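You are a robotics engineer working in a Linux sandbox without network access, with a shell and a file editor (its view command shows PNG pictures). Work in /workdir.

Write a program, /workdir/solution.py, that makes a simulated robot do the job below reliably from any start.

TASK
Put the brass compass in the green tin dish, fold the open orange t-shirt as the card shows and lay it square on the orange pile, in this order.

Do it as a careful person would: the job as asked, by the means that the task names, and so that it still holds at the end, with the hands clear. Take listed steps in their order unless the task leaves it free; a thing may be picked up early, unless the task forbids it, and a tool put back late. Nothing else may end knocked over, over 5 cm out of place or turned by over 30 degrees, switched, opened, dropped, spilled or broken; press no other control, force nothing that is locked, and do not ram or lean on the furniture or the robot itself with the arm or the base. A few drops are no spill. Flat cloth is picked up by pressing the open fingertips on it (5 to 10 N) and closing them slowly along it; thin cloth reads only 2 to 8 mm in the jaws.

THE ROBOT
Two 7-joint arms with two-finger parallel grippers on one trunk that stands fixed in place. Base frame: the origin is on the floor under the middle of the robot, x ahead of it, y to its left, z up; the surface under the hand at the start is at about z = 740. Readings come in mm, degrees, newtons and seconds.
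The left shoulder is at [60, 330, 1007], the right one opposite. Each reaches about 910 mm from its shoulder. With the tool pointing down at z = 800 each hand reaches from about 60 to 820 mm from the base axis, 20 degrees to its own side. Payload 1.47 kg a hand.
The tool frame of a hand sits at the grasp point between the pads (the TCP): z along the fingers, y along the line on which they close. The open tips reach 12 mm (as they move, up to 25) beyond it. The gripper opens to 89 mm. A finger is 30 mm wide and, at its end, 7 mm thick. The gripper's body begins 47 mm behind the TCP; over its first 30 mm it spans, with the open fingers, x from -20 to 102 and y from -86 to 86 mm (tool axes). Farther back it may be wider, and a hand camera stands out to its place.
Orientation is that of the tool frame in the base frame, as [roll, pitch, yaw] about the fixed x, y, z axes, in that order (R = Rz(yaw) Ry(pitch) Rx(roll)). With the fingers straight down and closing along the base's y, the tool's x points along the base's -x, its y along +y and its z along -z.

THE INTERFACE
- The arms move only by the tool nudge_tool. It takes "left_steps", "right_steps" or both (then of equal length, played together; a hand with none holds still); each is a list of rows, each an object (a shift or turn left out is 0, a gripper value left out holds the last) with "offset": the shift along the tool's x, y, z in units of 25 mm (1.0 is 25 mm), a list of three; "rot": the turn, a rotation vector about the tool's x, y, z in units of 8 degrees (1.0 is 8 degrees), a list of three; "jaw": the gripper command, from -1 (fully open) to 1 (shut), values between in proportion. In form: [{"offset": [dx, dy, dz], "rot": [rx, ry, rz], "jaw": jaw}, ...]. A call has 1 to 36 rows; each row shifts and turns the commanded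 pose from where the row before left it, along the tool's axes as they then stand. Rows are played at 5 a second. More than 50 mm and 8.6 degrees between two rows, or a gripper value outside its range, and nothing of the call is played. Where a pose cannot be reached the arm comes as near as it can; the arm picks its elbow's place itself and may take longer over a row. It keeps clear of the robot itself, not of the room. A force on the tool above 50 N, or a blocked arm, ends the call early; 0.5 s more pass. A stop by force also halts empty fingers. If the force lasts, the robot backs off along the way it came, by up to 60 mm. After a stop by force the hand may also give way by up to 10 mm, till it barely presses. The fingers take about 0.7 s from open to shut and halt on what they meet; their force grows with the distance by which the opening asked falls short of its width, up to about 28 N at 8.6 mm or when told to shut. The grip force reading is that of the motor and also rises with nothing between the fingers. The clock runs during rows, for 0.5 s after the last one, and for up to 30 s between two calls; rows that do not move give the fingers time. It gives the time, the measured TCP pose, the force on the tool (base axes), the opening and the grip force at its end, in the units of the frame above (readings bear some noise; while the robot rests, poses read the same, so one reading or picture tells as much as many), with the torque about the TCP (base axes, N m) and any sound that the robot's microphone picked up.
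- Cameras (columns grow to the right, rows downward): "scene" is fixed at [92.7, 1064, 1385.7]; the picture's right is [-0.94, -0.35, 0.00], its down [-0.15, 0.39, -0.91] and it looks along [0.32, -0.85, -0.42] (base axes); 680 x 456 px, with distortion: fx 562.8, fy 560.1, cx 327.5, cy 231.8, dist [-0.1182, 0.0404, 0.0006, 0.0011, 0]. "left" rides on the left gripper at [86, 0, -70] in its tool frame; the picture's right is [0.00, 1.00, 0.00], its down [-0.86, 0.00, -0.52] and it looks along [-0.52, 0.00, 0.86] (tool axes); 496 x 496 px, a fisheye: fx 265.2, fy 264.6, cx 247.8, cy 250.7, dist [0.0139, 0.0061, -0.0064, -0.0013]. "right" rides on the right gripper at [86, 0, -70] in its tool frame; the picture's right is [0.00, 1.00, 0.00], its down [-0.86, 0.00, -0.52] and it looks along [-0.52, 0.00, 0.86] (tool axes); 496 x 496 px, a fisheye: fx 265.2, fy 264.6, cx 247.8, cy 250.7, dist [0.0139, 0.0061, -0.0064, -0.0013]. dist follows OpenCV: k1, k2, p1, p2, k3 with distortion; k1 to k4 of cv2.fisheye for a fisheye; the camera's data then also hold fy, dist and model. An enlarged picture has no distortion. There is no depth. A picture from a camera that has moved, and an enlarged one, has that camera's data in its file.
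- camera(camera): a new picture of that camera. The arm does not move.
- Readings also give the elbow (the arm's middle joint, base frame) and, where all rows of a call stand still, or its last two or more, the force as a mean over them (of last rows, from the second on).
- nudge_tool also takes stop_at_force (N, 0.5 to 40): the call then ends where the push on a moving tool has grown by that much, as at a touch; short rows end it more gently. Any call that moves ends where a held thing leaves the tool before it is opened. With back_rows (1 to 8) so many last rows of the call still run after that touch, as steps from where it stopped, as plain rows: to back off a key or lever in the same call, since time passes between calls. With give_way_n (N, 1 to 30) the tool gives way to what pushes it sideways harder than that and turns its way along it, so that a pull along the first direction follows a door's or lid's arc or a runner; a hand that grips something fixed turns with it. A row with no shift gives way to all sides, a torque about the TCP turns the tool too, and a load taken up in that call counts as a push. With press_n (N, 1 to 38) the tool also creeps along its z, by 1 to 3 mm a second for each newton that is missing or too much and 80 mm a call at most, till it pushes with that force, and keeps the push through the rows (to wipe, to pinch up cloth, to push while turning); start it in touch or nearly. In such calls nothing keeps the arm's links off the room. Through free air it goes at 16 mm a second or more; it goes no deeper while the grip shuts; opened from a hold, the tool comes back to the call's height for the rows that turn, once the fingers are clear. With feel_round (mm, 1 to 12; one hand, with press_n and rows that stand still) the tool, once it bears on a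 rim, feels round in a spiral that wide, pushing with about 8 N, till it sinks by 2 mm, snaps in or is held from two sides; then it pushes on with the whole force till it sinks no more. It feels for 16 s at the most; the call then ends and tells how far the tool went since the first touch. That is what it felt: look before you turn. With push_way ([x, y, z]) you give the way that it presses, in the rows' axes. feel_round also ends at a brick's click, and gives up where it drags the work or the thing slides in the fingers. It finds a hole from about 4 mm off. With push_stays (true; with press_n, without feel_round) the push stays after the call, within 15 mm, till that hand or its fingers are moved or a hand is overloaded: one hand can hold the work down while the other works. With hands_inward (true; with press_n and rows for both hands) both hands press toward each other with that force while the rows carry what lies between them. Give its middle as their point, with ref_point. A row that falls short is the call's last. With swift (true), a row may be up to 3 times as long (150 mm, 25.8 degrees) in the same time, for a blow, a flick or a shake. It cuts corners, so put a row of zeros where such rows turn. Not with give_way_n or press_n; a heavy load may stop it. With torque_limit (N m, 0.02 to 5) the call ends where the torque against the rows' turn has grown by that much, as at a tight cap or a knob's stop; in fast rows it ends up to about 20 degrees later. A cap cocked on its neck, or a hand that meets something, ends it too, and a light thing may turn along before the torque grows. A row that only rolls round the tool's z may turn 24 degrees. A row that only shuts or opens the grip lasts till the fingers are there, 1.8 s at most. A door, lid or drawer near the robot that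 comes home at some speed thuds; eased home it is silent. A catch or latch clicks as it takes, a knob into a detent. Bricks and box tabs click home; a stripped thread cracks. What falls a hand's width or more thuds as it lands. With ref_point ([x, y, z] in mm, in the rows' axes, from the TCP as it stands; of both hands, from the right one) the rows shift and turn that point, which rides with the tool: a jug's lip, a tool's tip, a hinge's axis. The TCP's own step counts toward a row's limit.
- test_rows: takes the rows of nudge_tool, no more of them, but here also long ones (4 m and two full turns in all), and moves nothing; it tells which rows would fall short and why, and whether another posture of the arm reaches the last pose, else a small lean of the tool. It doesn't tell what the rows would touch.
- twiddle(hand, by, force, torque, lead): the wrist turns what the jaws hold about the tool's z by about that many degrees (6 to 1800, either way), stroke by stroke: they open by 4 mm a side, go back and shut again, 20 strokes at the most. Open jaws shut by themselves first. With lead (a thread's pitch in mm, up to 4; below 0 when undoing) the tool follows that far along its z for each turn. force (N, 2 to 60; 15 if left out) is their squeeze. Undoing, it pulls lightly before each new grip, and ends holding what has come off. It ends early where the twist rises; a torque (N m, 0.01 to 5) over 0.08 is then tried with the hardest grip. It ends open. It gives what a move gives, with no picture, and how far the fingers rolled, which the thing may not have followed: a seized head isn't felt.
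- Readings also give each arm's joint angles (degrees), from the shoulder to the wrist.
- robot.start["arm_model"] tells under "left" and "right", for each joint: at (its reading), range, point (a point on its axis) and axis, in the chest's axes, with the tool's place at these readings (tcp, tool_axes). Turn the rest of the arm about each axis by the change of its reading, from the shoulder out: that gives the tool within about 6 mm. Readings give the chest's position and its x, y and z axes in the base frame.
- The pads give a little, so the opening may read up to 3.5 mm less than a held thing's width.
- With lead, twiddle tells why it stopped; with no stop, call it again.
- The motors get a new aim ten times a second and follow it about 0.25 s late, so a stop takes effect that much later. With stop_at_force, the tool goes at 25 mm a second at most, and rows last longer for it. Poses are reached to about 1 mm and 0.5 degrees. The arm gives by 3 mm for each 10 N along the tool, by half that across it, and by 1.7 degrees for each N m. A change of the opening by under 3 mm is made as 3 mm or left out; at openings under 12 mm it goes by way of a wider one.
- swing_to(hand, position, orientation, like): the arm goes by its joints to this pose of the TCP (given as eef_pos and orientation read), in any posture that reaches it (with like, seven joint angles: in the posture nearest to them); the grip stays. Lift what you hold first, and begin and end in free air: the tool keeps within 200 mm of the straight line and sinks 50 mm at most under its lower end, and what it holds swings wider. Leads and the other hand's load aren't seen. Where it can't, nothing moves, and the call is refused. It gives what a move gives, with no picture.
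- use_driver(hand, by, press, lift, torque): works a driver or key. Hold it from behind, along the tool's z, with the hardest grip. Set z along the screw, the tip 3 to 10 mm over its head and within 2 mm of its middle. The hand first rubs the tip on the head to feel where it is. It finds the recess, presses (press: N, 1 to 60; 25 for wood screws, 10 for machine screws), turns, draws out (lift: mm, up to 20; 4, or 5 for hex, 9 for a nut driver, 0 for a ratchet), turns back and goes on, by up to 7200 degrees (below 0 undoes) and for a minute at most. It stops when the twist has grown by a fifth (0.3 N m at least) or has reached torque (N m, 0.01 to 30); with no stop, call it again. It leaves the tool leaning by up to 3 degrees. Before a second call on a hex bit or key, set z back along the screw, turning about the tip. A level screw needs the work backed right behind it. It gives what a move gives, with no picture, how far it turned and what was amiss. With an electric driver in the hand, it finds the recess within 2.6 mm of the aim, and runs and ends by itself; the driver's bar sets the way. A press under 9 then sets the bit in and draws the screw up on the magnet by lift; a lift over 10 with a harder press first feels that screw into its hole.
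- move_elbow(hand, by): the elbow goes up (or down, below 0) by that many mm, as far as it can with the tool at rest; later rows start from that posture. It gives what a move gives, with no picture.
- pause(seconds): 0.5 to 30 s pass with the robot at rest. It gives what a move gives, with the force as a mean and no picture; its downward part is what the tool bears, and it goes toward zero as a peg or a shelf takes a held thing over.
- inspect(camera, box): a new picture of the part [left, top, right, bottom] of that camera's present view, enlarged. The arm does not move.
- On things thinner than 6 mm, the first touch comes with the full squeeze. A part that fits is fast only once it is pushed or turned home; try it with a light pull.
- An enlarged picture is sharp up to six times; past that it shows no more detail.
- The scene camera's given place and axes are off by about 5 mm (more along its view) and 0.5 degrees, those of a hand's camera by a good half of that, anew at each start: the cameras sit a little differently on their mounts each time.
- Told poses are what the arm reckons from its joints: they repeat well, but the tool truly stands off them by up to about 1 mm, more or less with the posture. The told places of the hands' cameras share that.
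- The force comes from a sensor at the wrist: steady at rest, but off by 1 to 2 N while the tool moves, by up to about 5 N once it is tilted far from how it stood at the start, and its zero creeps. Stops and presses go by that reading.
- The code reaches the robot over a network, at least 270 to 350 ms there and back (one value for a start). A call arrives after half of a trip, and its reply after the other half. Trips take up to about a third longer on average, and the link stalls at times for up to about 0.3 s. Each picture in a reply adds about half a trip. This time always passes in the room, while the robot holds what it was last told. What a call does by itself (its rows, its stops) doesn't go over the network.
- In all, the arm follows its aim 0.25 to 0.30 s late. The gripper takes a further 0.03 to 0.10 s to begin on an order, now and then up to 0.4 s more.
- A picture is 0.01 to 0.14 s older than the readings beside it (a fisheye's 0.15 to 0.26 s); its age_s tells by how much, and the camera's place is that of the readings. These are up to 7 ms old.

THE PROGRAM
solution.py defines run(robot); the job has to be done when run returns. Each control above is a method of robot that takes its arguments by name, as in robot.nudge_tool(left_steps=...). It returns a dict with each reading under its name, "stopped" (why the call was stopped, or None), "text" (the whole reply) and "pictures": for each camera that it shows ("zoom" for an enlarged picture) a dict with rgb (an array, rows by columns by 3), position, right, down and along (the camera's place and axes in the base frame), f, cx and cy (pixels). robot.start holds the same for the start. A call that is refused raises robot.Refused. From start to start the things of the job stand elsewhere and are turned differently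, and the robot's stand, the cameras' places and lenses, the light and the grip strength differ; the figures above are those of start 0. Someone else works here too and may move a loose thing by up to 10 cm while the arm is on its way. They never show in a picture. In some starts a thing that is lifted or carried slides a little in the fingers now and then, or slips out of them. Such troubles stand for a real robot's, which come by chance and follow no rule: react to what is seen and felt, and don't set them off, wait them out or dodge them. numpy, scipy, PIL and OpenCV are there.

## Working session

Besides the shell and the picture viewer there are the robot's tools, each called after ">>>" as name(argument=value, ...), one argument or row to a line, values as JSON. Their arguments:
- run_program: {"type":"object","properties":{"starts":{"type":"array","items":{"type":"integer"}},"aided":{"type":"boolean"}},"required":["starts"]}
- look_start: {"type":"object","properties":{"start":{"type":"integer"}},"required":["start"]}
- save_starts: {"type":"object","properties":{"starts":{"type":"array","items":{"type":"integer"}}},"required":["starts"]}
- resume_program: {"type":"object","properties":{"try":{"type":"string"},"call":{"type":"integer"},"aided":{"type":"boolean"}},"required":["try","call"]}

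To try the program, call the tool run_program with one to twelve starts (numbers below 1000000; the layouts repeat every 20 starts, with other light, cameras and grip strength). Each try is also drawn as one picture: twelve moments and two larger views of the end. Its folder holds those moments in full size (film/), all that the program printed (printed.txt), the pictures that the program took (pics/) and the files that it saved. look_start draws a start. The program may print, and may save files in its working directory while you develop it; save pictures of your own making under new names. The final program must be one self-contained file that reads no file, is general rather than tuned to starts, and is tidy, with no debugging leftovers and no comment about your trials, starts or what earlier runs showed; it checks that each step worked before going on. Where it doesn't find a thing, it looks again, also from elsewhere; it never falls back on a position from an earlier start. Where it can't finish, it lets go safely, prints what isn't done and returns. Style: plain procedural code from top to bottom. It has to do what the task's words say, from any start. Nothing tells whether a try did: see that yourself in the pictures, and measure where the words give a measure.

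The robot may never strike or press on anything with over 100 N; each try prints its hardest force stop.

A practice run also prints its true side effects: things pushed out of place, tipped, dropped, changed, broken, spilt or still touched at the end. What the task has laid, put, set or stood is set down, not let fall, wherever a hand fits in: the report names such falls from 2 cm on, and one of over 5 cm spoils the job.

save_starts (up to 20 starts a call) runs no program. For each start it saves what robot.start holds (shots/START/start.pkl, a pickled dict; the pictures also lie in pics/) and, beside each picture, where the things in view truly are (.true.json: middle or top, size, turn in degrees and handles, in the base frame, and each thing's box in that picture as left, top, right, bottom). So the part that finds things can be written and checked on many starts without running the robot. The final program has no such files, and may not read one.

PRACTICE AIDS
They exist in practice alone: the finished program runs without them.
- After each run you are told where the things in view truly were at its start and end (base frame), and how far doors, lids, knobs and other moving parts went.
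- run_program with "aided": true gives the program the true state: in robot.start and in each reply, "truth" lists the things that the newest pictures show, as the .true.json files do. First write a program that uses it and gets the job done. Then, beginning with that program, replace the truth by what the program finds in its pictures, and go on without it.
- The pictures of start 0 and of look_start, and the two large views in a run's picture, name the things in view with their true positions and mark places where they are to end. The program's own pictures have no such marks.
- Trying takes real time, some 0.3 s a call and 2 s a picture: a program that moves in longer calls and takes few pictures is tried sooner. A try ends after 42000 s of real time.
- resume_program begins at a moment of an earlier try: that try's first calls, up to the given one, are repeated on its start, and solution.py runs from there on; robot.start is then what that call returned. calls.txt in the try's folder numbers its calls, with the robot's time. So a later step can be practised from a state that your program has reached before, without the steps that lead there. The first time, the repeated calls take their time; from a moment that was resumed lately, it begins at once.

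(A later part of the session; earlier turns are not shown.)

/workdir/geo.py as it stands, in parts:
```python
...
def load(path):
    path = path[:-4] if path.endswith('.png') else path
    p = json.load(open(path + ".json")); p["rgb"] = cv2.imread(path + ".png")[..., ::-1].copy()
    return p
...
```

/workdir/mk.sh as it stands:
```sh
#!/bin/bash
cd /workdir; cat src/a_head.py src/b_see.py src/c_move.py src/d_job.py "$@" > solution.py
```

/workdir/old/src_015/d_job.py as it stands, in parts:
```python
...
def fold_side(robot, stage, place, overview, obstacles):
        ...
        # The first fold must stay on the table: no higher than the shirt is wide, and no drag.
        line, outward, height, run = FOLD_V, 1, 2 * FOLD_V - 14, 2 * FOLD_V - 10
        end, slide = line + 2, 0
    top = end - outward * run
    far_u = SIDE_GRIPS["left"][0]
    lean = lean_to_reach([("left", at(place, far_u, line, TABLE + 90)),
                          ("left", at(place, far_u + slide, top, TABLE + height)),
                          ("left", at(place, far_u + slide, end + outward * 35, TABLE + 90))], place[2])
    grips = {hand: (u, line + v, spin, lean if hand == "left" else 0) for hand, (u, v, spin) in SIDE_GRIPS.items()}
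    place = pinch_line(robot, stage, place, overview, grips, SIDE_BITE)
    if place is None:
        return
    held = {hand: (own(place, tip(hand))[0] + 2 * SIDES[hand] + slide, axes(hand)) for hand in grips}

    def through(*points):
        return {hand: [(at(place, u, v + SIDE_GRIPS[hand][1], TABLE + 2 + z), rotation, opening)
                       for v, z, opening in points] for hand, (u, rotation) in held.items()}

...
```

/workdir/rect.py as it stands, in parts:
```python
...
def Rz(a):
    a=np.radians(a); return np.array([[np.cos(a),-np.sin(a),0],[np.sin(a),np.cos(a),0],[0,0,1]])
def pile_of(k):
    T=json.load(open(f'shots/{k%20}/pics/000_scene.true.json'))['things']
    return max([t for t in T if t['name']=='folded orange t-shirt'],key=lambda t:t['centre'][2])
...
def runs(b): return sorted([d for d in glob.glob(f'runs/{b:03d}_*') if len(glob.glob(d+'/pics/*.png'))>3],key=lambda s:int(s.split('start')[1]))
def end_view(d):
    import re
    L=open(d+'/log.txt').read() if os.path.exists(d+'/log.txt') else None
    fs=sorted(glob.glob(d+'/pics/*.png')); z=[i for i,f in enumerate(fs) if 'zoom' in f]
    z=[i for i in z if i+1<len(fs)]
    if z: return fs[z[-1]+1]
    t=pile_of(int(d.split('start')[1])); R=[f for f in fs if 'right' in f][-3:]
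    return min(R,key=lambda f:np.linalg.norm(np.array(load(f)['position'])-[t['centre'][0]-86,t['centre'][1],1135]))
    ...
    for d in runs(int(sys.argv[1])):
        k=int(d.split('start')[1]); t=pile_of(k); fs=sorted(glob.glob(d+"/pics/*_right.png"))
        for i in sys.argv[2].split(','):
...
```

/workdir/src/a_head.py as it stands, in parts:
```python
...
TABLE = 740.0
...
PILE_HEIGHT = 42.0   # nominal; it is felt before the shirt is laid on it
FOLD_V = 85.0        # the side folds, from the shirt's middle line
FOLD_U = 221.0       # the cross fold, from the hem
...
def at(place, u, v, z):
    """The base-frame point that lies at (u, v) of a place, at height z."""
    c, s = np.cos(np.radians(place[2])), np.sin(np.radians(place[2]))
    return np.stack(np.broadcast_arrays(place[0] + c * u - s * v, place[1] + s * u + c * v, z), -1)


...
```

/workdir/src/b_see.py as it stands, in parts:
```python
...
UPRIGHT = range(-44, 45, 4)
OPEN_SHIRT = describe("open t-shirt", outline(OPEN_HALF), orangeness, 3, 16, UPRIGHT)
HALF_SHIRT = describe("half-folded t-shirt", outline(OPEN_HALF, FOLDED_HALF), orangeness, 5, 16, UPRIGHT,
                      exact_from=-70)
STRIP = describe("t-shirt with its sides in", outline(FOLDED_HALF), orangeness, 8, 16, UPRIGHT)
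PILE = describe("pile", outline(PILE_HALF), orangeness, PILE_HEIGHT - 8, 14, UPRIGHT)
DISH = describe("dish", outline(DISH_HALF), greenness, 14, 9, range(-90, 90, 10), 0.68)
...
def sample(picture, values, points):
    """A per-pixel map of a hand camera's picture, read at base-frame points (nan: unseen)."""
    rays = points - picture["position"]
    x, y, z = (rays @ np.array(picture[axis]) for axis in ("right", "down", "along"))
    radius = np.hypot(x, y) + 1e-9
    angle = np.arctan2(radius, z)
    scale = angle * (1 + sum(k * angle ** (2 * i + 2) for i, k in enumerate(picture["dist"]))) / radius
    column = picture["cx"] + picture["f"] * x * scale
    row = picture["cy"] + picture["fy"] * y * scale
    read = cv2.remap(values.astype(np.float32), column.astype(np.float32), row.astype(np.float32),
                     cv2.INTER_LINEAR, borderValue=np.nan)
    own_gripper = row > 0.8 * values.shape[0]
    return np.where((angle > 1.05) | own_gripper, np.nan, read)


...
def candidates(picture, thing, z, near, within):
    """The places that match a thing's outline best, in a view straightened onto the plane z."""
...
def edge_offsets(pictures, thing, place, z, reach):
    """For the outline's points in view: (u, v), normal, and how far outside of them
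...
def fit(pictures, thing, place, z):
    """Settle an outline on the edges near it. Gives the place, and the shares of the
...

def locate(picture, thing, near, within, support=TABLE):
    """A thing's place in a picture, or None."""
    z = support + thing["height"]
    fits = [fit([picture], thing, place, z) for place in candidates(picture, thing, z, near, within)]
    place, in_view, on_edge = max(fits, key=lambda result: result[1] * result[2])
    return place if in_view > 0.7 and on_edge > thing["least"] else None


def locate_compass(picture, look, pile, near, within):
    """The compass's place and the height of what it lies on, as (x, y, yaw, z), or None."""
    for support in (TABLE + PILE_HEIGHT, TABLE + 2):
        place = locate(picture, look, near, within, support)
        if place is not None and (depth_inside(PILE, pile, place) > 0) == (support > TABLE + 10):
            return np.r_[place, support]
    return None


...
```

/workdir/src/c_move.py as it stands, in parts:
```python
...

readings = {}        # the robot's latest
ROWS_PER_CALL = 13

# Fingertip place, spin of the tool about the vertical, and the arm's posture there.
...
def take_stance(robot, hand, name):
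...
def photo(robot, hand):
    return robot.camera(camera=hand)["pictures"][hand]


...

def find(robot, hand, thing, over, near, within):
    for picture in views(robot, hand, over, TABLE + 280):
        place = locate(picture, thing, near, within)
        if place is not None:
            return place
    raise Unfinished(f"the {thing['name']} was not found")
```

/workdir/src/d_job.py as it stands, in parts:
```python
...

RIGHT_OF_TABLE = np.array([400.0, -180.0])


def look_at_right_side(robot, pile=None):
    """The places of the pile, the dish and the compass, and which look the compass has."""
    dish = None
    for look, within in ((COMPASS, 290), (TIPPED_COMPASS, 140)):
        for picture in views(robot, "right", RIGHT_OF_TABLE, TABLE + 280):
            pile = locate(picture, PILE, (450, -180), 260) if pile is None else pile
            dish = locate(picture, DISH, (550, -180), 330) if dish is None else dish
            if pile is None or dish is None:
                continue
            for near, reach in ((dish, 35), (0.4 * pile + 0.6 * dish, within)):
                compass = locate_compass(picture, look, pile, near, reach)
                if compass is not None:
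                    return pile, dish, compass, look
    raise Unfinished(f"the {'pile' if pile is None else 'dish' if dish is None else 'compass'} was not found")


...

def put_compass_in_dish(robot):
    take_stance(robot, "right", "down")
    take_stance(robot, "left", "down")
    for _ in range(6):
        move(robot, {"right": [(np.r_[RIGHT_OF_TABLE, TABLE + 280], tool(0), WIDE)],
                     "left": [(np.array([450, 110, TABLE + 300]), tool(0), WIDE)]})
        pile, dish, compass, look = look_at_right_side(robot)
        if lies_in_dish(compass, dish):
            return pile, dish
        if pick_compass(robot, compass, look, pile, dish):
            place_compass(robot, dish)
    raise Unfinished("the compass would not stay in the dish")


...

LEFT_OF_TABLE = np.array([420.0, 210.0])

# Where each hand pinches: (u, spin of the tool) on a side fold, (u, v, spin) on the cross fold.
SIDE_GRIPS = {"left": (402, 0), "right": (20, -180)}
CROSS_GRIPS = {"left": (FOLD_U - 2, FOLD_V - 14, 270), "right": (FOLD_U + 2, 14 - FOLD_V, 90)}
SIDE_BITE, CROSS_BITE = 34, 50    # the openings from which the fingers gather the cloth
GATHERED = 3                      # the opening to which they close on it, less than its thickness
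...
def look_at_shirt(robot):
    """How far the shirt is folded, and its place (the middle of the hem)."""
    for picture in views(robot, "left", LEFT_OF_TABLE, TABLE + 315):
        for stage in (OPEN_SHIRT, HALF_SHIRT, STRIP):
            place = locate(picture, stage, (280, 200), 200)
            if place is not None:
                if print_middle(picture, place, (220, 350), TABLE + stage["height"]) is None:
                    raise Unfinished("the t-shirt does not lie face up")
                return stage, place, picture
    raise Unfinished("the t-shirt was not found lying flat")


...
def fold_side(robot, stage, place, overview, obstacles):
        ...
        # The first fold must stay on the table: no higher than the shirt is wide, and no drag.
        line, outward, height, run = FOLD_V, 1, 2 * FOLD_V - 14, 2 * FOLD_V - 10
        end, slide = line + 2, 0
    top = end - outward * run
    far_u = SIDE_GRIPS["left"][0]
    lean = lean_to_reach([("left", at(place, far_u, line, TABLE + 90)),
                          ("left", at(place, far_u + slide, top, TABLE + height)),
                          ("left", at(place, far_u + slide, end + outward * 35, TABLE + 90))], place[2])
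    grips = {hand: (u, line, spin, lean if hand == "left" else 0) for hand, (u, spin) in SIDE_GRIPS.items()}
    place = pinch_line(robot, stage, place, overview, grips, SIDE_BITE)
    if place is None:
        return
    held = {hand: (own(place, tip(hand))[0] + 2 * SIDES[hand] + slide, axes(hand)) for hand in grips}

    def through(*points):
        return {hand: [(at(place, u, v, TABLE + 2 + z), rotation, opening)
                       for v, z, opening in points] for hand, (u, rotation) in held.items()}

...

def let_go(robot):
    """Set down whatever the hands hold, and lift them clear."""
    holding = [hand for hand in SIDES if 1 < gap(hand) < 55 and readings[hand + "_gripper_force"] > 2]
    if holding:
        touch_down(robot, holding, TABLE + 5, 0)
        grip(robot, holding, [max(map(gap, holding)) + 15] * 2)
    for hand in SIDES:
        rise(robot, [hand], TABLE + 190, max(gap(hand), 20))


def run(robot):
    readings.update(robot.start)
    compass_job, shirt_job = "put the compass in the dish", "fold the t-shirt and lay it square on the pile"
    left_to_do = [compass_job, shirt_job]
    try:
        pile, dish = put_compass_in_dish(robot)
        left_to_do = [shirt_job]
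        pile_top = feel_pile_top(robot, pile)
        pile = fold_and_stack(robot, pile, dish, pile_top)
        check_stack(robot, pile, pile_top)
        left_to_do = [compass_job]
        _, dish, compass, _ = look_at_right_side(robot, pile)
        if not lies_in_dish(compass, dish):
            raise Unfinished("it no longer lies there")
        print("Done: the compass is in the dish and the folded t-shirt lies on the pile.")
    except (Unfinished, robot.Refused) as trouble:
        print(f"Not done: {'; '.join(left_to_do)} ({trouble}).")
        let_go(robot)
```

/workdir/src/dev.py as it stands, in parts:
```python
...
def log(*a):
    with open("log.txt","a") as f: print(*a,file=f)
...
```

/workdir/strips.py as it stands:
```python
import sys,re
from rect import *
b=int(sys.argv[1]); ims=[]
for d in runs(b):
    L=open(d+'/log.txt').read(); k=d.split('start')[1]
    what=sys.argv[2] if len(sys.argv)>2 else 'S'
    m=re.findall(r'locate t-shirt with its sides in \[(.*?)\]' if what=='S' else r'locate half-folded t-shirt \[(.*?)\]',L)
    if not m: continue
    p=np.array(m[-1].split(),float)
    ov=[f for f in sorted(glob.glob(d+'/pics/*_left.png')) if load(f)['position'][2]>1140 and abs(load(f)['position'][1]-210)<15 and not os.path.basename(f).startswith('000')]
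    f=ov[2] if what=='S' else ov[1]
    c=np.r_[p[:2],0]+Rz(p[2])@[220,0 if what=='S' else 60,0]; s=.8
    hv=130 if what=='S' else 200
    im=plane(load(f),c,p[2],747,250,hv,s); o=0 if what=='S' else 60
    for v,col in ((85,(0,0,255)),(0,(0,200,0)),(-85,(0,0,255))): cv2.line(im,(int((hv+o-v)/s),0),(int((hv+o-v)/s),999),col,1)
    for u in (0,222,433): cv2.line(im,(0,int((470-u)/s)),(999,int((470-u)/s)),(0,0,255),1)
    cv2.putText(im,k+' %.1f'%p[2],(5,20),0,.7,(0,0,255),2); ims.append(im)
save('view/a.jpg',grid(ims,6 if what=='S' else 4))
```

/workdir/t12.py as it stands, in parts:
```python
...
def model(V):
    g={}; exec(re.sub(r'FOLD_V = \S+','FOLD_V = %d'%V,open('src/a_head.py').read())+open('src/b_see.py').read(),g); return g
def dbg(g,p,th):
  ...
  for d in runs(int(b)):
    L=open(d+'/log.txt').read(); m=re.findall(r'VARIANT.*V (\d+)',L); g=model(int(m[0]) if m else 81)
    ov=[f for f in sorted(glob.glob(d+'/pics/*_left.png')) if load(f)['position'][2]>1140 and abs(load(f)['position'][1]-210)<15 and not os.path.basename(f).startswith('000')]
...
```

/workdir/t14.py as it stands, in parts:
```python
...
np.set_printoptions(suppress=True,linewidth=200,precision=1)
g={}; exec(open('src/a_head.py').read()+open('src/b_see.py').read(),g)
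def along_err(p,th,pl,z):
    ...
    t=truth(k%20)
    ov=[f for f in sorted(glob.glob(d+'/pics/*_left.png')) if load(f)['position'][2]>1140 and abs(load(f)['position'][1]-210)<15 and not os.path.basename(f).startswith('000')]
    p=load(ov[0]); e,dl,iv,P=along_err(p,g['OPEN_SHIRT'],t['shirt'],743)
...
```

```bash
cd /workdir && cp -r src old/src_019 && python - <<'E'
s=open('src/b_see.py').read()
old=s[s.index('def locate(picture'):s.index('def locate_compass')]
new='''def best_fit(picture, thing, z, near, within):
    fits = [fit([picture], thing, place, z) for place in candidates(picture, thing, z, near, within)]
    return max(fits, key=lambda result: result[1] * result[2])


def locate(picture, thing, near, within, support=TABLE):
    """A thing's place in a picture, or None."""
    place, in_view, on_edge = best_fit(picture, thing, support + thing["height"], near, within)
    return place if in_view > 0.7 and on_edge > thing["least"] else None


def moved_ahead(picture, distance):
    return {**picture, "position": np.array(picture["position"]) + distance * np.array(picture["along"])}


def camera_error(picture, thing, near, within):
    """How far ahead of its given place a camera truly sits, judged by the size at which it shows a thing."""
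    z = TABLE + thing["height"]
    place, in_view, _ = best_fit(picture, thing, z, near, within)
    if in_view < 0.7:
        return 0
    misfits = {}
    for distance in range(-20, 21, 2):
        view = [moved_ahead(picture, distance)]
        offsets = edge_offsets(view, thing, fit(view, thing, place, z)[0], z, 12)[2]
        misfits[distance] = np.mean(np.fmin(np.abs(offsets), 6))
    best = min(misfits, key=misfits.get)
    return best if misfits[best] < 2.5 else 0


'''
s=s.replace(old,new).replace('PILE_HEIGHT - 8, 14','PILE_HEIGHT - 9, 14').replace('''                      exact_from=-70)''','''                      least=0.68, exact_from=-70)''')
open('src/b_see.py','w').write(s)

s=open('src/c_move.py').read()
s=s.replace('''readings = {}        # the robot's latest
''','''readings = {}        # the robot's latest
camera_errors = {"left": 0, "right": 0}
''')
s=s.replace('''    return robot.camera(camera=hand)["pictures"][hand]
''','''    return moved_ahead(robot.camera(camera=hand)["pictures"][hand], camera_errors[hand])
''')
s=s.replace('''def find(robot, hand, thing, over, near, within):''','''def find(robot, hand, thing, over, near, within):''')
open('src/c_move.py','w').write(s)

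s=open('src/a_head.py').read()
s=s.replace('FOLD_V = 85.0','FOLD_V = 79.0')
open('src/a_head.py','w').write(s)

s=open('src/d_job.py').read()
s=s.replace('''RIGHT_OF_TABLE = np.array([400.0, -180.0])

''','''RIGHT_OF_TABLE = np.array([400.0, -180.0])
PILE_AREA, DISH_AREA = ((450, -180), 260), ((550, -180), 330)    # where to search: middle and radius

''')
s=s.replace('locate(picture, PILE, (450, -180), 260)','locate(picture, PILE, *PILE_AREA)').replace('locate(picture, DISH, (550, -180), 330)','locate(picture, DISH, *DISH_AREA)')
s=s.replace('''def put_compass_in_dish(robot):
    take_stance(robot, "right", "down")
    take_stance(robot, "left", "down")
''','''def put_compass_in_dish(robot):
''')
s=s.replace('''LEFT_OF_TABLE = np.array([420.0, 210.0])

# Where each hand pinches: (u, spin of the tool) on a side fold, (u, v, spin) on the cross fold.
SIDE_GRIPS = {"left": (402, 0), "right": (20, -180)}
''','''LEFT_OF_TABLE = np.array([420.0, 210.0])
HEM_AREA = ((280, 200), 200)

# Where each hand pinches: (u, v, spin of the tool). On a side fold, v counts from the fold line.
SIDE_GRIPS = {"left": (402, 4, 0), "right": (20, 0, -180)}
''')
s=s.replace('locate(picture, stage, (280, 200), 200)','locate(picture, stage, *HEM_AREA)')
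s=s.replace('''    grips = {hand: (u, line, spin, lean if hand == "left" else 0) for hand, (u, spin) in SIDE_GRIPS.items()}''',
'''    grips = {hand: (u, line + v, spin, lean if hand == "left" else 0) for hand, (u, v, spin) in SIDE_GRIPS.items()}''')
s=s.replace('''        return {hand: [(at(place, u, v, TABLE + 2 + z), rotation, opening)''','''        return {hand: [(at(place, u, v + SIDE_GRIPS[hand][1], TABLE + 2 + z), rotation, opening)''')
s=s.replace('FOLD_V - 14, 270), "right": (FOLD_U + 2, 14 - FOLD_V, 90)','FOLD_V - 15, 270), "right": (FOLD_U + 2, 15 - FOLD_V, 90)')
s=s.replace('''def let_go(robot):''','''def get_ready(robot):
    """Bring the hands over the table, and check each one's camera on a thing of known size."""
    for hand, thing, area in (("right", PILE, PILE_AREA), ("left", OPEN_SHIRT, HEM_AREA)):
        take_stance(robot, hand, "down")
        camera_errors[hand] += camera_error(photo(robot, hand), thing, *area)


def let_go(robot):''')
s=s.replace('''    try:
        pile, dish = put_compass_in_dish(robot)''','''    try:
        get_ready(robot)
        pile, dish = put_compass_in_dish(robot)''')
open('src/d_job.py','w').write(s)
E
cat > t16.py <<'E'
import sys,re,time,warnings; warnings.simplefilter('ignore')
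from rect import *
np.set_printoptions(suppress=True,linewidth=200,precision=2)
def model(V):
    g={}; exec(re.sub(r'FOLD_V = \S+','FOLD_V = %d'%V,open('src/a_head.py').read())+open('src/b_see.py').read(),g); return g
for b in sys.argv[1:]:
  for d in runs(int(b)):
    L=open(d+'/log.txt').read(); m=re.findall(r'VARIANT.*V (\d+)',L); g=model(int(m[0]) if m else 81)
    ov=[load(f) for f in sorted(glob.glob(d+'/pics/*_left.png')) if load(f)['position'][2]>1140 and abs(load(f)['position'][1]-210)<15 and not os.path.basename(f).startswith('000')]
    t=time.time(); e=g['camera_error'](ov[0],g['OPEN_SHIRT'],(280,200),200); t=time.time()-t
    r=g['camera_error'](load(sorted(glob.glob(d+'/pics/*_right.png'))[1]),g['PILE'],(450,-180),260)
    print(d[5:],'L',e,'R',r,'%.1fs'%t,*[np.array([g['best_fit'](g['moved_ahead'](p,e),g[n],740+g[n]['height'],(280,200),200)[2] for n in ('OPEN_SHIRT','HALF_SHIRT','STRIP')]) for p in (ov[0],ov[-2],ov[-1])])
E
python t16.py 19
```

```text
019_start120 L -4 R -6 0.9s [1.   0.7  0.48] [0.57 0.96 0.62] [0.37 0.49 1.  ]
019_start121 L 2 R 4 0.7s [1.   0.7  0.49] [0.59 0.99 0.64] [0.33 0.52 0.99]
019_start122 L -4 R 2 0.5s [1.   0.7  0.49] [0.6  1.   0.64] [0.32 0.51 1.  ]
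019_start123 L -6 R 0 0.8s [1.   0.7  0.47] [0.61 0.99 0.63] [0.33 0.46 0.98]
019_start124 L 12 R -4 0.6s [1.   0.7  0.48] [0.58 0.91 0.63] [0.34 0.47 0.84]
019_start125 L -16 R 6 0.6s [1.   0.7  0.46] [0.62 1.   0.64] [0.35 0.38 0.99]
019_start126 L 2 R -4 0.7s [1.   0.7  0.49] [0.61 1.   0.63] [0.34 0.39 0.99]
019_start127 L 2 R 0 0.6s [1.   0.7  0.49] [0.62 1.   0.63] [0.35 0.39 0.98]
019_start128 L -2 R -4 0.6s [1.   0.7  0.48] [0.6  0.99 0.63] [0.41 0.39 0.97]
019_start129 L 0 R -2 0.7s [1.   0.7  0.48] [0.61 0.97 0.63] [0.35 0.39 0.98]
019_start130 L 4 R 0 0.7s [1.  0.7 0.5] [0.56 0.98 0.62] [0.3  0.37 1.  ]
019_start131 L -2 R 4 0.6s [1.   0.7  0.49] [0.61 1.   0.64] [0.34 0.39 0.97]
```

```bash
cd /workdir && sed -i 's/least=0.68, exact_from/least=0.72, exact_from/' src/b_see.py && sed -i "s/f=ov\[2\] if what=='S' else ov\[1\]/f=ov[-1] if what=='S' else ov[-2]/" strips.py && cat >> src/dev.py <<'E'
_ready=get_ready
def get_ready(robot):
    _ready(robot); log("   CAMERA",camera_errors)
E
./mk.sh src/dev.py && python -c "import solution"
```

```text
(no output)
```

>>> run_program(
  starts=[1012,1013,1014,1015,1016,1017,1018,1019,1020,1021,1022,1023],
)

```text
start 1012: the program ran to its end; ended at 176 s after 77 calls; force stops 0; side effects: none; picture: runs/020_start1012/film.png
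truly, at the start (base frame, mm): brass compass middle [363.0, -168.0, 791.0], turned -82.0 degrees; compass dish top [604.0, -73.0, 744.0], turned -71.0 degrees; orange t-shirt middle [471.0, 266.0, 742.0], its own corners (two of the hem, then the upper outer ends) [[221.0, 403.0, 742.0], [262.0, 72.0, 742.0], [616.0, 29.0, 743.0], [554.0, 530.0, 743.0]], the middle of its top edge [672.0, 290.0, 742.0], 100% lying open; folded orange t-shirt middle [366.0, -174.0, 771.0], turned -106.0 degrees; folded orange t-shirt middle [376.0, -173.0, 750.0], turned -108.0 degrees; green tin dish middle [604.0, -73.0, 750.0], turned -71.0 degrees
truly, at the end (base frame, mm): brass compass middle [604.0, -76.0, 753.0], turned -63.0 degrees; compass dish top [604.0, -73.0, 744.0], turned -71.0 degrees; orange t-shirt middle [361.0, -177.0, 794.0], its own corners (two of the hem, then the upper outer ends) [[470.0, -164.0, 793.0], [462.0, -236.0, 796.0], [411.0, -183.0, 787.0], [378.0, -218.0, 796.0]], the middle of its top edge [465.0, -208.0, 792.0], 27% lying open; folded orange t-shirt middle [366.0, -174.0, 771.0], turned -106.0 degrees; folded orange t-shirt middle [376.0, -174.0, 750.0], turned -108.0 degrees; green tin dish middle [604.0, -73.0, 750.0], turned -71.0 degrees
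Done: the compass is in the dish and the folded t-shirt lies on the pile.

start 1013: the program ran to its end; ended at 166 s after 77 calls; force stops 0; side effects: none; picture: runs/020_start1013/film.png
truly, at the start (base frame, mm): brass compass middle [422.0, -116.0, 791.0], turned -86.0 degrees; compass dish top [644.0, -216.0, 744.0], turned -84.0 degrees; orange t-shirt middle [521.0, 266.0, 742.0], its own corners (two of the hem, then the upper outer ends) [[271.0, 403.0, 742.0], [311.0, 72.0, 742.0], [666.0, 29.0, 743.0], [604.0, 531.0, 743.0]], the middle of its top edge [722.0, 291.0, 742.0], 100% lying open; folded orange t-shirt middle [425.0, -122.0, 771.0], turned -110.0 degrees; folded orange t-shirt middle [434.0, -119.0, 750.0], turned -113.0 degrees; green tin dish middle [644.0, -216.0, 750.0], turned -84.0 degrees
truly, at the end (base frame, mm): brass compass middle [645.0, -217.0, 753.0], turned -80.0 degrees; compass dish top [644.0, -216.0, 744.0], turned -84.0 degrees; orange t-shirt middle [424.0, -121.0, 793.0], its own corners (two of the hem, then the upper outer ends) [[543.0, -105.0, 789.0], [521.0, -174.0, 794.0], [486.0, -92.0, 791.0], [459.0, -175.0, 797.0]], the middle of its top edge [522.0, -159.0, 792.0], 28% lying open; folded orange t-shirt middle [424.0, -122.0, 771.0], turned -110.0 degrees; folded orange t-shirt middle [434.0, -119.0, 750.0], turned -113.0 degrees; green tin dish middle [644.0, -216.0, 750.0], turned -84.0 degrees
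Done: the compass is in the dish and the folded t-shirt lies on the pile.

start 1014: the program ran to its end; ended at 166 s after 77 calls; force stops 0; side effects: none; picture: runs/020_start1014/film.png
truly, at the start (base frame, mm): brass compass middle [344.0, -270.0, 791.0], turned -66.0 degrees; compass dish top [600.0, -254.0, 744.0], turned -98.0 degrees; orange t-shirt middle [471.0, 166.0, 742.0], its own corners (two of the hem, then the upper outer ends) [[221.0, 303.0, 742.0], [262.0, -28.0, 742.0], [616.0, -71.0, 743.0], [554.0, 430.0, 743.0]], the middle of its top edge [672.0, 191.0, 742.0], 100% lying open; folded orange t-shirt middle [349.0, -275.0, 771.0], turned -89.0 degrees; folded orange t-shirt middle [359.0, -272.0, 750.0], turned -92.0 degrees; green tin dish middle [600.0, -254.0, 750.0], turned -98.0 degrees; folding card middle [793.0, -130.0, 873.0], turned -91.0 degrees
truly, at the end (base frame, mm): brass compass middle [603.0, -252.0, 753.0], turned -72.0 degrees; compass dish top [600.0, -254.0, 744.0], turned -98.0 degrees; orange t-shirt middle [340.0, -270.0, 793.0], its own corners (two of the hem, then the upper outer ends) [[446.0, -232.0, 789.0], [446.0, -292.0, 791.0], [374.0, -271.0, 801.0], [381.0, -307.0, 794.0]], the middle of its top edge [447.0, -268.0, 789.0], 27% lying open; folded orange t-shirt middle [349.0, -275.0, 771.0], turned -89.0 degrees; folded orange t-shirt middle [359.0, -272.0, 750.0], turned -92.0 degrees; green tin dish middle [600.0, -254.0, 750.0], turned -98.0 degrees; folding card middle [793.0, -130.0, 873.0], turned -91.0 degrees
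Done: the compass is in the dish and the folded t-shirt lies on the pile.

start 1015: the program ran to its end; ended at 157 s after 77 calls; force stops 0; side effects: none; picture: runs/020_start1015/film.png
truly, at the start (base frame, mm): brass compass middle [350.0, -144.0, 791.0], turned -60.0 degrees; compass dish top [571.0, -125.0, 744.0], turned -91.0 degrees; orange t-shirt middle [471.0, 266.0, 742.0], its own corners (two of the hem, then the upper outer ends) [[221.0, 403.0, 742.0], [261.0, 72.0, 742.0], [616.0, 29.0, 743.0], [554.0, 530.0, 743.0]], the middle of its top edge [672.0, 291.0, 742.0], 100% lying open; folded orange t-shirt middle [356.0, -148.0, 771.0], turned -84.0 degrees; folded orange t-shirt middle [368.0, -140.0, 750.0], turned -86.0 degrees; green tin dish middle [571.0, -125.0, 750.0], turned -91.0 degrees; folding card middle [785.0, -31.0, 873.0], turned -87.0 degrees
truly, at the end (base frame, mm): brass compass middle [571.0, -128.0, 753.0], turned -62.0 degrees; compass dish top [571.0, -125.0, 744.0], turned -91.0 degrees; orange t-shirt middle [353.0, -148.0, 794.0], its own corners (two of the hem, then the upper outer ends) [[468.0, -89.0, 789.0], [469.0, -171.0, 797.0], [381.0, -162.0, 797.0], [377.0, -148.0, 802.0]], the middle of its top edge [455.0, -137.0, 788.0], 28% lying open; folded orange t-shirt middle [356.0, -149.0, 771.0], turned -84.0 degrees; folded orange t-shirt middle [368.0, -140.0, 750.0], turned -86.0 degrees; green tin dish middle [571.0, -125.0, 750.0], turned -91.0 degrees
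Done: the compass is in the dish and the folded t-shirt lies on the pile.

start 1016: the program ran to its end; ended at 171 s after 77 calls; force stops 0; side effects: none; picture: runs/020_start1016/film.png
truly, at the start (base frame, mm): brass compass middle [388.0, -221.0, 791.0], turned -63.0 degrees; compass dish top [609.0, -144.0, 744.0], turned -98.0 degrees; orange t-shirt middle [471.0, 216.0, 742.0], its own corners (two of the hem, then the upper outer ends) [[221.0, 353.0, 742.0], [262.0, 22.0, 742.0], [616.0, -21.0, 743.0], [554.0, 480.0, 743.0]], the middle of its top edge [672.0, 241.0, 742.0], 100% lying open; folded orange t-shirt middle [393.0, -226.0, 771.0], turned -87.0 degrees; folded orange t-shirt middle [404.0, -220.0, 750.0], turned -90.0 degrees; green tin dish middle [609.0, -144.0, 750.0], turned -98.0 degrees; folding card middle [788.0, -76.0, 873.0], turned -87.0 degrees
truly, at the end (base frame, mm): brass compass middle [609.0, -145.0, 753.0], turned -72.0 degrees; compass dish top [609.0, -144.0, 744.0], turned -98.0 degrees; orange t-shirt middle [388.0, -227.0, 794.0], its own corners (two of the hem, then the upper outer ends) [[491.0, -162.0, 798.0], [503.0, -240.0, 797.0], [429.0, -195.0, 786.0], [428.0, -278.0, 795.0]], the middle of its top edge [494.0, -227.0, 795.0], 28% lying open; folded orange t-shirt middle [393.0, -226.0, 771.0], turned -87.0 degrees; folded orange t-shirt middle [404.0, -220.0, 750.0], turned -90.0 degrees; green tin dish middle [609.0, -144.0, 750.0], turned -98.0 degrees
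Done: the compass is in the dish and the folded t-shirt lies on the pile.

start 1017: the program ran to its end; ended at 162 s after 77 calls; force stops 0; side effects: none; picture: runs/020_start1017/film.png
truly, at the start (base frame, mm): brass compass middle [338.0, -149.0, 791.0], turned -63.0 degrees; compass dish top [570.0, -192.0, 744.0], turned -78.0 degrees; orange t-shirt middle [471.0, 266.0, 742.0], its own corners (two of the hem, then the upper outer ends) [[221.0, 403.0, 742.0], [261.0, 72.0, 742.0], [616.0, 29.0, 743.0], [554.0, 530.0, 743.0]], the middle of its top edge [672.0, 291.0, 742.0], 100% lying open; folded orange t-shirt middle [343.0, -154.0, 771.0], turned -87.0 degrees; folded orange t-shirt middle [354.0, -148.0, 750.0], turned -89.0 degrees; green tin dish middle [570.0, -192.0, 750.0], turned -78.0 degrees; folding card middle [784.0, -101.0, 873.0], turned -92.0 degrees
truly, at the end (base frame, mm): brass compass middle [572.0, -193.0, 753.0], turned -51.0 degrees; compass dish top [570.0, -192.0, 744.0], turned -78.0 degrees; orange t-shirt middle [337.0, -154.0, 792.0], its own corners (two of the hem, then the upper outer ends) [[443.0, -98.0, 790.0], [446.0, -169.0, 797.0], [384.0, -118.0, 790.0], [403.0, -179.0, 795.0]], the middle of its top edge [439.0, -151.0, 794.0], 29% lying open; folded orange t-shirt middle [343.0, -154.0, 771.0], turned -87.0 degrees; folded orange t-shirt middle [354.0, -148.0, 750.0], turned -89.0 degrees; green tin dish middle [570.0, -192.0, 750.0], turned -78.0 degrees; folding card middle [784.0, -101.0, 873.0], turned -92.0 degrees
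Done: the compass is in the dish and the folded t-shirt lies on the pile.

start 1018: the program ran to its end; ended at 168 s after 77 calls; force stops 0; side effects: none; picture: runs/020_start1018/film.png
truly, at the start (base frame, mm): brass compass middle [426.0, -194.0, 791.0], turned -72.0 degrees; compass dish top [647.0, -200.0, 744.0], turned -102.0 degrees; orange t-shirt middle [521.0, 166.0, 742.0], its own corners (two of the hem, then the upper outer ends) [[271.0, 303.0, 742.0], [312.0, -28.0, 742.0], [666.0, -71.0, 743.0], [604.0, 431.0, 743.0]], the middle of its top edge [722.0, 191.0, 742.0], 100% lying open; folded orange t-shirt middle [431.0, -200.0, 771.0], turned -96.0 degrees; folded orange t-shirt middle [441.0, -202.0, 750.0], turned -99.0 degrees; green tin dish middle [647.0, -200.0, 750.0], turned -102.0 degrees
truly, at the end (base frame, mm): brass compass middle [651.0, -202.0, 753.0], turned -85.0 degrees; compass dish top [647.0, -200.0, 744.0], turned -102.0 degrees; orange t-shirt middle [428.0, -195.0, 793.0], its own corners (two of the hem, then the upper outer ends) [[538.0, -167.0, 790.0], [538.0, -238.0, 797.0], [471.0, -145.0, 791.0], [489.0, -235.0, 799.0]], the middle of its top edge [530.0, -219.0, 795.0], 27% lying open; folded orange t-shirt middle [431.0, -200.0, 771.0], turned -96.0 degrees; folded orange t-shirt middle [441.0, -202.0, 750.0], turned -99.0 degrees; green tin dish middle [647.0, -200.0, 750.0], turned -102.0 degrees
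Done: the compass is in the dish and the folded t-shirt lies on the pile.

start 1019: the program ran to its end; ended at 171 s after 77 calls; force stops 0; side effects: none; picture: runs/020_start1019/film.png
truly, at the start (base frame, mm): brass compass middle [378.0, -155.0, 791.0], turned -56.0 degrees; compass dish top [594.0, -264.0, 744.0], turned -96.0 degrees; orange t-shirt middle [471.0, 216.0, 742.0], its own corners (two of the hem, then the upper outer ends) [[221.0, 353.0, 742.0], [262.0, 22.0, 742.0], [616.0, -21.0, 743.0], [554.0, 480.0, 743.0]], the middle of its top edge [672.0, 241.0, 742.0], 100% lying open; green tin dish middle [594.0, -264.0, 750.0], turned -96.0 degrees; folding card middle [787.0, -142.0, 873.0], turned -88.0 degrees; folded orange t-shirt middle [383.0, -159.0, 771.0], turned -80.0 degrees; folded orange t-shirt middle [394.0, -147.0, 750.0], turned -82.0 degrees
truly, at the end (base frame, mm): brass compass middle [596.0, -263.0, 753.0], turned -62.0 degrees; compass dish top [594.0, -264.0, 744.0], turned -96.0 degrees; orange t-shirt middle [367.0, -160.0, 794.0], its own corners (two of the hem, then the upper outer ends) [[473.0, -101.0, 793.0], [492.0, -164.0, 797.0], [403.0, -140.0, 794.0], [399.0, -208.0, 794.0]], the middle of its top edge [465.0, -141.0, 789.0], 27% lying open; folded orange t-shirt middle [383.0, -159.0, 771.0], turned -80.0 degrees; folded orange t-shirt middle [394.0, -147.0, 750.0], turned -82.0 degrees; green tin dish middle [594.0, -264.0, 750.0], turned -96.0 degrees; folding card middle [787.0, -142.0, 873.0], turned -88.0 degrees
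Done: the compass is in the dish and the folded t-shirt lies on the pile.

start 1020: the program ran to its end; ended at 165 s after 77 calls; force stops 0; side effects: none; picture: runs/020_start1020/film.png
truly, at the start (base frame, mm): brass compass middle [410.0, -119.0, 791.0], turned -60.0 degrees; compass dish top [671.0, -208.0, 744.0], turned -109.0 degrees; orange t-shirt middle [503.0, 269.0, 742.0], its own corners (two of the hem, then the upper outer ends) [[253.0, 406.0, 742.0], [293.0, 76.0, 742.0], [647.0, 32.0, 743.0], [586.0, 533.0, 743.0]], the middle of its top edge [704.0, 293.0, 742.0], 100% lying open; folded orange t-shirt middle [415.0, -123.0, 771.0], turned -83.0 degrees; folded orange t-shirt middle [427.0, -115.0, 750.0], turned -86.0 degrees; green tin dish middle [671.0, -208.0, 750.0], turned -109.0 degrees; folding card middle [853.0, 77.0, 873.0], turned -90.0 degrees
truly, at the end (base frame, mm): brass compass middle [669.0, -206.0, 753.0], turned -79.0 degrees; compass dish top [671.0, -208.0, 744.0], turned -109.0 degrees; orange t-shirt middle [409.0, -125.0, 795.0], its own corners (two of the hem, then the upper outer ends) [[508.0, -66.0, 787.0], [519.0, -148.0, 790.0], [454.0, -89.0, 796.0], [464.0, -153.0, 796.0]], the middle of its top edge [515.0, -111.0, 789.0], 28% lying open; folded orange t-shirt middle [415.0, -124.0, 771.0], turned -84.0 degrees; folded orange t-shirt middle [427.0, -115.0, 750.0], turned -86.0 degrees; green tin dish middle [671.0, -208.0, 750.0], turned -109.0 degrees
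Done: the compass is in the dish and the folded t-shirt lies on the pile.

start 1021: the program ran to its end; ended at 163 s after 77 calls; force stops 0; side effects: none; picture: runs/020_start1021/film.png
truly, at the start (base frame, mm): brass compass middle [354.0, -209.0, 791.0], turned -58.0 degrees; compass dish top [596.0, -239.0, 744.0], turned -113.0 degrees; orange t-shirt middle [471.0, 166.0, 742.0], its own corners (two of the hem, then the upper outer ends) [[221.0, 303.0, 742.0], [262.0, -28.0, 742.0], [616.0, -71.0, 743.0], [554.0, 430.0, 743.0]], the middle of its top edge [672.0, 191.0, 742.0], 100% lying open; folded orange t-shirt middle [359.0, -213.0, 771.0], turned -82.0 degrees; folded orange t-shirt middle [371.0, -202.0, 750.0], turned -84.0 degrees; green tin dish middle [596.0, -239.0, 750.0], turned -113.0 degrees; folding card middle [785.0, -140.0, 873.0], turned -92.0 degrees
truly, at the end (base frame, mm): brass compass middle [596.0, -238.0, 753.0], turned -85.0 degrees; compass dish top [596.0, -239.0, 744.0], turned -113.0 degrees; orange t-shirt middle [351.0, -212.0, 793.0], its own corners (two of the hem, then the upper outer ends) [[462.0, -133.0, 789.0], [475.0, -239.0, 793.0], [380.0, -152.0, 791.0], [392.0, -260.0, 796.0]], the middle of its top edge [451.0, -201.0, 788.0], 28% lying open; folded orange t-shirt middle [359.0, -213.0, 771.0], turned -82.0 degrees; folded orange t-shirt middle [371.0, -202.0, 750.0], turned -84.0 degrees; green tin dish middle [596.0, -239.0, 750.0], turned -113.0 degrees; folding card middle [785.0, -140.0, 873.0], turned -92.0 degrees
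Done: the compass is in the dish and the folded t-shirt lies on the pile.

start 1022: the program ran to its end; ended at 163 s after 77 calls; force stops 0; side effects: none; picture: runs/020_start1022/film.png
truly, at the start (base frame, mm): brass compass middle [425.0, -266.0, 791.0], turned -44.0 degrees; compass dish top [649.0, -274.0, 744.0], turned -80.0 degrees; orange t-shirt middle [512.0, 180.0, 742.0], its own corners (two of the hem, then the upper outer ends) [[262.0, 317.0, 742.0], [303.0, -14.0, 742.0], [657.0, -56.0, 743.0], [595.0, 444.0, 743.0]], the middle of its top edge [713.0, 205.0, 742.0], 100% lying open; folded orange t-shirt middle [431.0, -269.0, 771.0], turned -68.0 degrees; folded orange t-shirt middle [439.0, -261.0, 750.0], turned -70.0 degrees; green tin dish middle [649.0, -274.0, 750.0], turned -80.0 degrees
truly, at the end (base frame, mm): brass compass middle [648.0, -272.0, 753.0], turned -33.0 degrees; compass dish top [649.0, -274.0, 744.0], turned -80.0 degrees; orange t-shirt middle [421.0, -268.0, 794.0], its own corners (two of the hem, then the upper outer ends) [[503.0, -186.0, 792.0], [539.0, -247.0, 796.0], [440.0, -237.0, 801.0], [456.0, -288.0, 794.0]], the middle of its top edge [522.0, -240.0, 795.0], 27% lying open; folded orange t-shirt middle [431.0, -268.0, 771.0], turned -68.0 degrees; folded orange t-shirt middle [439.0, -261.0, 750.0], turned -70.0 degrees; green tin dish middle [649.0, -274.0, 750.0], turned -80.0 degrees
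Done: the compass is in the dish and the folded t-shirt lies on the pile.

start 1023: the program ran to its end; ended at 161 s after 77 calls; force stops 0; side effects: none; picture: runs/020_start1023/film.png
truly, at the start (base frame, mm): brass compass middle [445.0, -240.0, 791.0], turned -65.0 degrees; compass dish top [684.0, -304.0, 744.0], turned -92.0 degrees; orange t-shirt middle [553.0, 149.0, 742.0], its own corners (two of the hem, then the upper outer ends) [[304.0, 287.0, 742.0], [343.0, -43.0, 742.0], [696.0, -88.0, 743.0], [637.0, 413.0, 743.0]], the middle of its top edge [754.0, 173.0, 742.0], 100% lying open; folded orange t-shirt middle [450.0, -244.0, 771.0], turned -88.0 degrees; folded orange t-shirt middle [460.0, -240.0, 750.0], turned -91.0 degrees; green tin dish middle [684.0, -304.0, 750.0], turned -92.0 degrees
truly, at the end (base frame, mm): brass compass middle [684.0, -308.0, 753.0], turned -67.0 degrees; compass dish top [684.0, -304.0, 744.0], turned -92.0 degrees; orange t-shirt middle [445.0, -244.0, 794.0], its own corners (two of the hem, then the upper outer ends) [[559.0, -203.0, 792.0], [568.0, -283.0, 791.0], [484.0, -202.0, 790.0], [481.0, -301.0, 796.0]], the middle of its top edge [541.0, -241.0, 788.0], 28% lying open; folded orange t-shirt middle [450.0, -244.0, 771.0], turned -88.0 degrees; folded orange t-shirt middle [460.0, -240.0, 750.0], turned -91.0 degrees; green tin dish middle [684.0, -304.0, 750.0], turned -92.0 degrees
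Done: the compass is in the dish and the folded t-shirt lies on the pile.
```

```bash
cd /workdir && python fl.py 20 2>&1 | cut -c1-50; python meas.py 20; python rect.py 20 0; grep -h CAMERA runs/020_*/log.txt | tr -d '\n' | tr -s ' ' | sed 's/CAMERA//g'
```

```text
   k    L    R Wmax Wfol  flL  flR | strip hem mid
1012   94 -102  196  173   17    6  166  168  166 
1013  102 -105  206  169   21   16  169  168  166 
1014  105  -90  194  170   14   10  170  164  170 
1015   95 -100  196  172   12   12  172  171  167 
1016  104  -96  201  170   24    6  168  168  168 
1017  109 -102  211  174   24   12  168  169  169 
1018  102  -97  198  166   20   12  169  165  166 
1019  106  -88  194  169   19    6  163  164  170 
1020  106 -100  205  180   15   10  178  170  169 
1021  104  -98  202  172   17   14  172  165  166 
1022  106  -92  197  163   20   14  164  162  164 
1023   90 -102  192  164   11   17  166  163  164 
b20 med  104  -99  198  170   18   12  168  166  1
start  L80  R80   L0   R0 L-80 R-80 Wcol Wfol farL farR farM nrL  nrR  pr_u pr_v  ang  top
1012   94 -102   86 -100   76  -96  195  173   99  106   96 -116 -115  -55  -13  1.0    0
1013  101 -100   90  -94   81  -89  202  170  102  106   99 -110 -110  -50   -7 -0.8    0
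1014  105  -87   96  -86   91  -80  192  170  106  101   97 -116 -116  -53    5 -0.2    0
1015   94 -100   90  -96   84  -89  194  172  110  106  103 -108 -108  -51   -0 -2.0    0
1016  105  -94   92  -96   80  -90  200  170  106  106   98 -110 -106  -47   -8 -1.5    0
1017  104  -96   96  -98   84  -90  200  174   98  102   97 -115 -112  -58   -1 -1.2    0
1018  102  -97   92  -90   82  -84  198  166  102  110  102 -104 -106  -50   -5 -4.8    0
1019  106  -84   96  -88   87  -82  190  169   96  107   96 -119 -116  -66    4  2.0    0
1020  104  -99   95  -96   90  -90  204  180  104  106   96 -113 -116  -51   -3 -1.2    0
1021  104  -97   96  -90   87  -84  201  172  110  108  104 -110 -112  -58   -3 -1.5    0
1022  105  -90   98  -86   86  -78  196  164  100  108   94 -113 -109  -53   -5 -3.8    0
1023   90 -101   88  -93   79  -84  191  164  102  107  103 -112 -113  -60   -4  1.0    0
mean  101  -96   93  -93   84  -86  197  170  103  106   99 -112 -112  -54   -3 -1.1    0
sd    5.2  5.6  3.6  4.6  4.4  5.1  4.3  4.4  4.3  2.2  3.2  4.0  3.4  5.2  4.7  1.8  0.0
  {'left': -2, 'right': 0}  {'left': 2, 'right': -4}  {'left': 2, 'right': 8}  {'left': 12, 'right': -2}  {'left': 2, 'right': -4}  {'left': 2, 'right': -2}  {'left': 6, 'right': -6}  {'left': 2, 'right': 2}  {'left': 0, 'right': 2}  {'left': 2, 'right': 2}  {'left': -2, 'right': 4}  {'left': 0, 'right': 0}
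```

View /workdir/view/a.jpg

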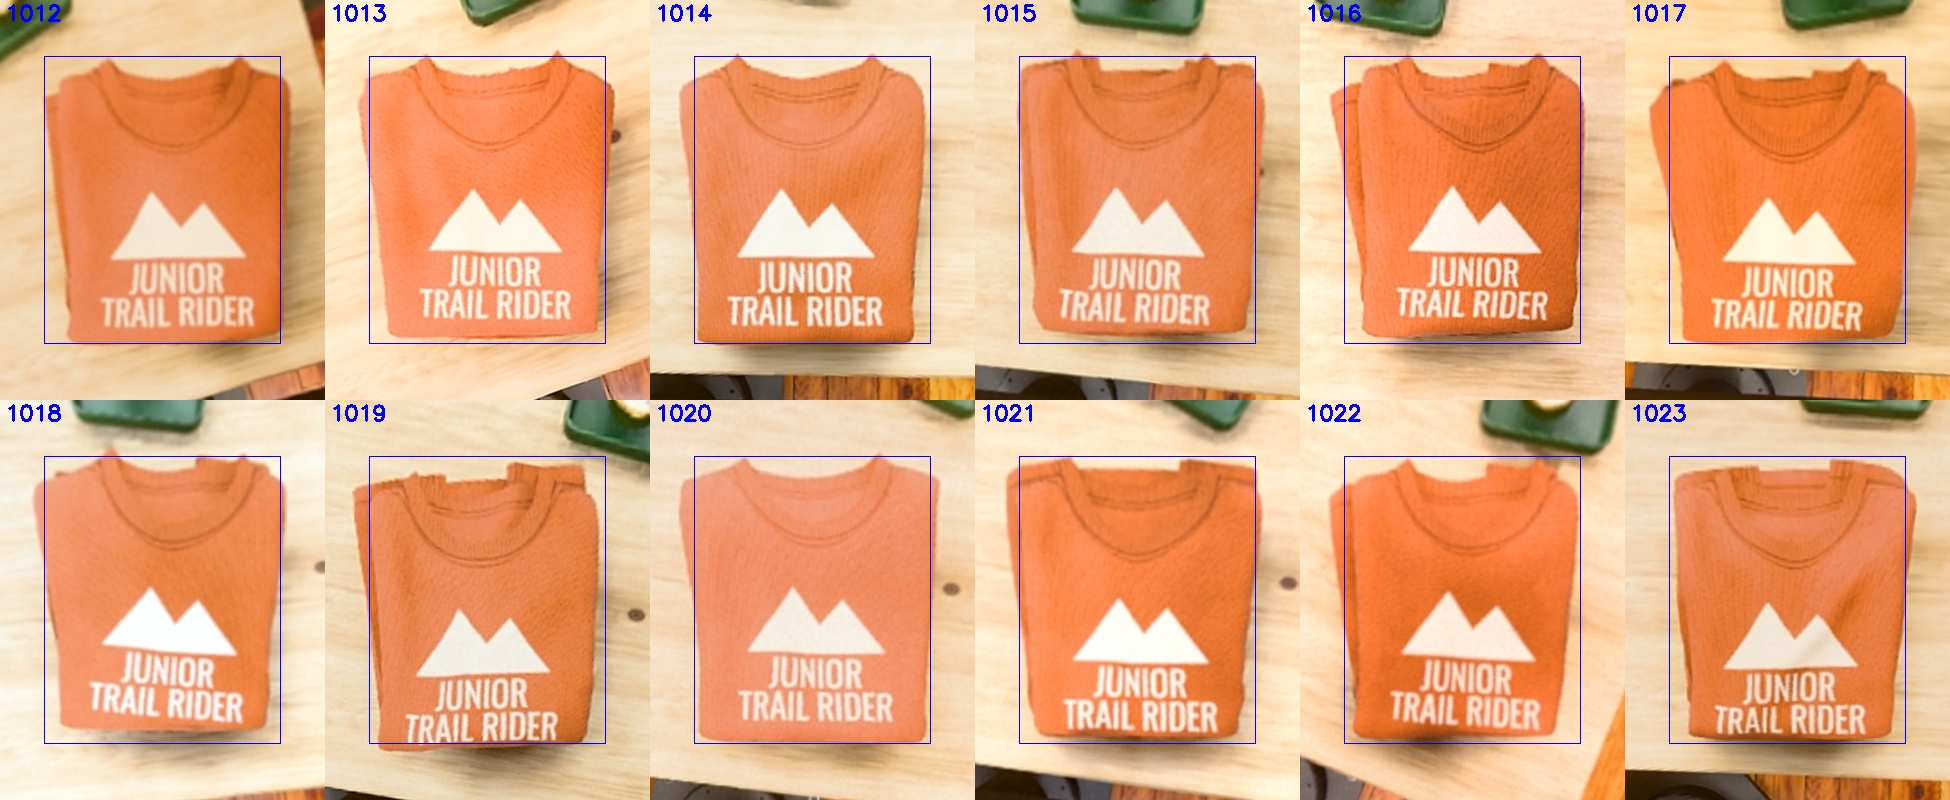

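```bash
cd /workdir && cat > t17.py <<'E'
import numpy as np,sys
from rect import *
def show(D):
    R=[]
    for k,(c,a,b,n) in D.items():
        t=pile_of(k); P=(np.array([c,a,b,n],float)-t['centre'][:2])@Rz(t['yaw']+90)[:2,:2]
        R.append([*P[0],P[1,0],P[2,0],P[1,1],P[2,1],*P[3],(P[1,1]+P[2,1])/2-P[3,1]]); print(k,' '.join('%4.0f'%x for x in R[-1]))
    print('mean',' '.join('%4.0f'%x for x in np.mean(R,0))); print('sd  ',' '.join('%4.0f'%x for x in np.std(R,0)))
print('      cu   cv  hLu  hRu  hLv  hRv   nu   nv  hem-neck')
if __name__=="__main__": show({1012:((361,-177),(470,-164),(462,-236),(465,-208)),1013:((424,-121),(543,-105),(521,-174),(522,-159)),1014:((340,-270),(446,-232),(446,-292),(447,-268)),
1015:((353,-148),(468,-89),(469,-171),(455,-137)),1016:((388,-227),(491,-162),(503,-240),(494,-227)),1017:((337,-154),(443,-98),(446,-169),(439,-151)),
1018:((428,-195),(538,-167),(538,-238),(530,-219)),1019:((367,-160),(473,-101),(492,-164),(465,-141)),1020:((409,-125),(508,-66),(519,-148),(515,-111)),
1021:((351,-212),(462,-133),(475,-239),(451,-201)),1022:((421,-268),(503,-186),(539,-247),(522,-240)),1023:((445,-244),(559,-203),(568,-283),(541,-241))})
E
python t17.py; python strips.py 20 S
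```

```text
      cu   cv  hLu  hRu  hLv  hRv   nu   nv  hem-neck
1012   -4   -4   97  109   38  -33  105   -5    8
1013   -1    1  105  108   56  -16  104   -2   22
1014   -9    5   98   97   41  -19   98    5    6
1015   -3    0  118  110   47  -35  100    1    6
1016   -5   -1  101  109   59  -20  101   -6   26
1017   -6    0  103  102   51  -20   96   -2   17
1018   -4    5  103  110   44  -27  100   -9   17
1019  -16    2   99  106   41  -24   84    3    5
1020   -6   -1   99  100   45  -37  101   -0    4
1021   -8    2  113  111   65  -42   93   -1   12
1022   -9    5   98  108   50  -20   95   -7   22
1023   -5    0  110  117   37  -43   91   -0   -3
mean   -6    1  104  107   48  -28   97   -2   12
sd      4    3    6    5    8    9    6    4    8
```

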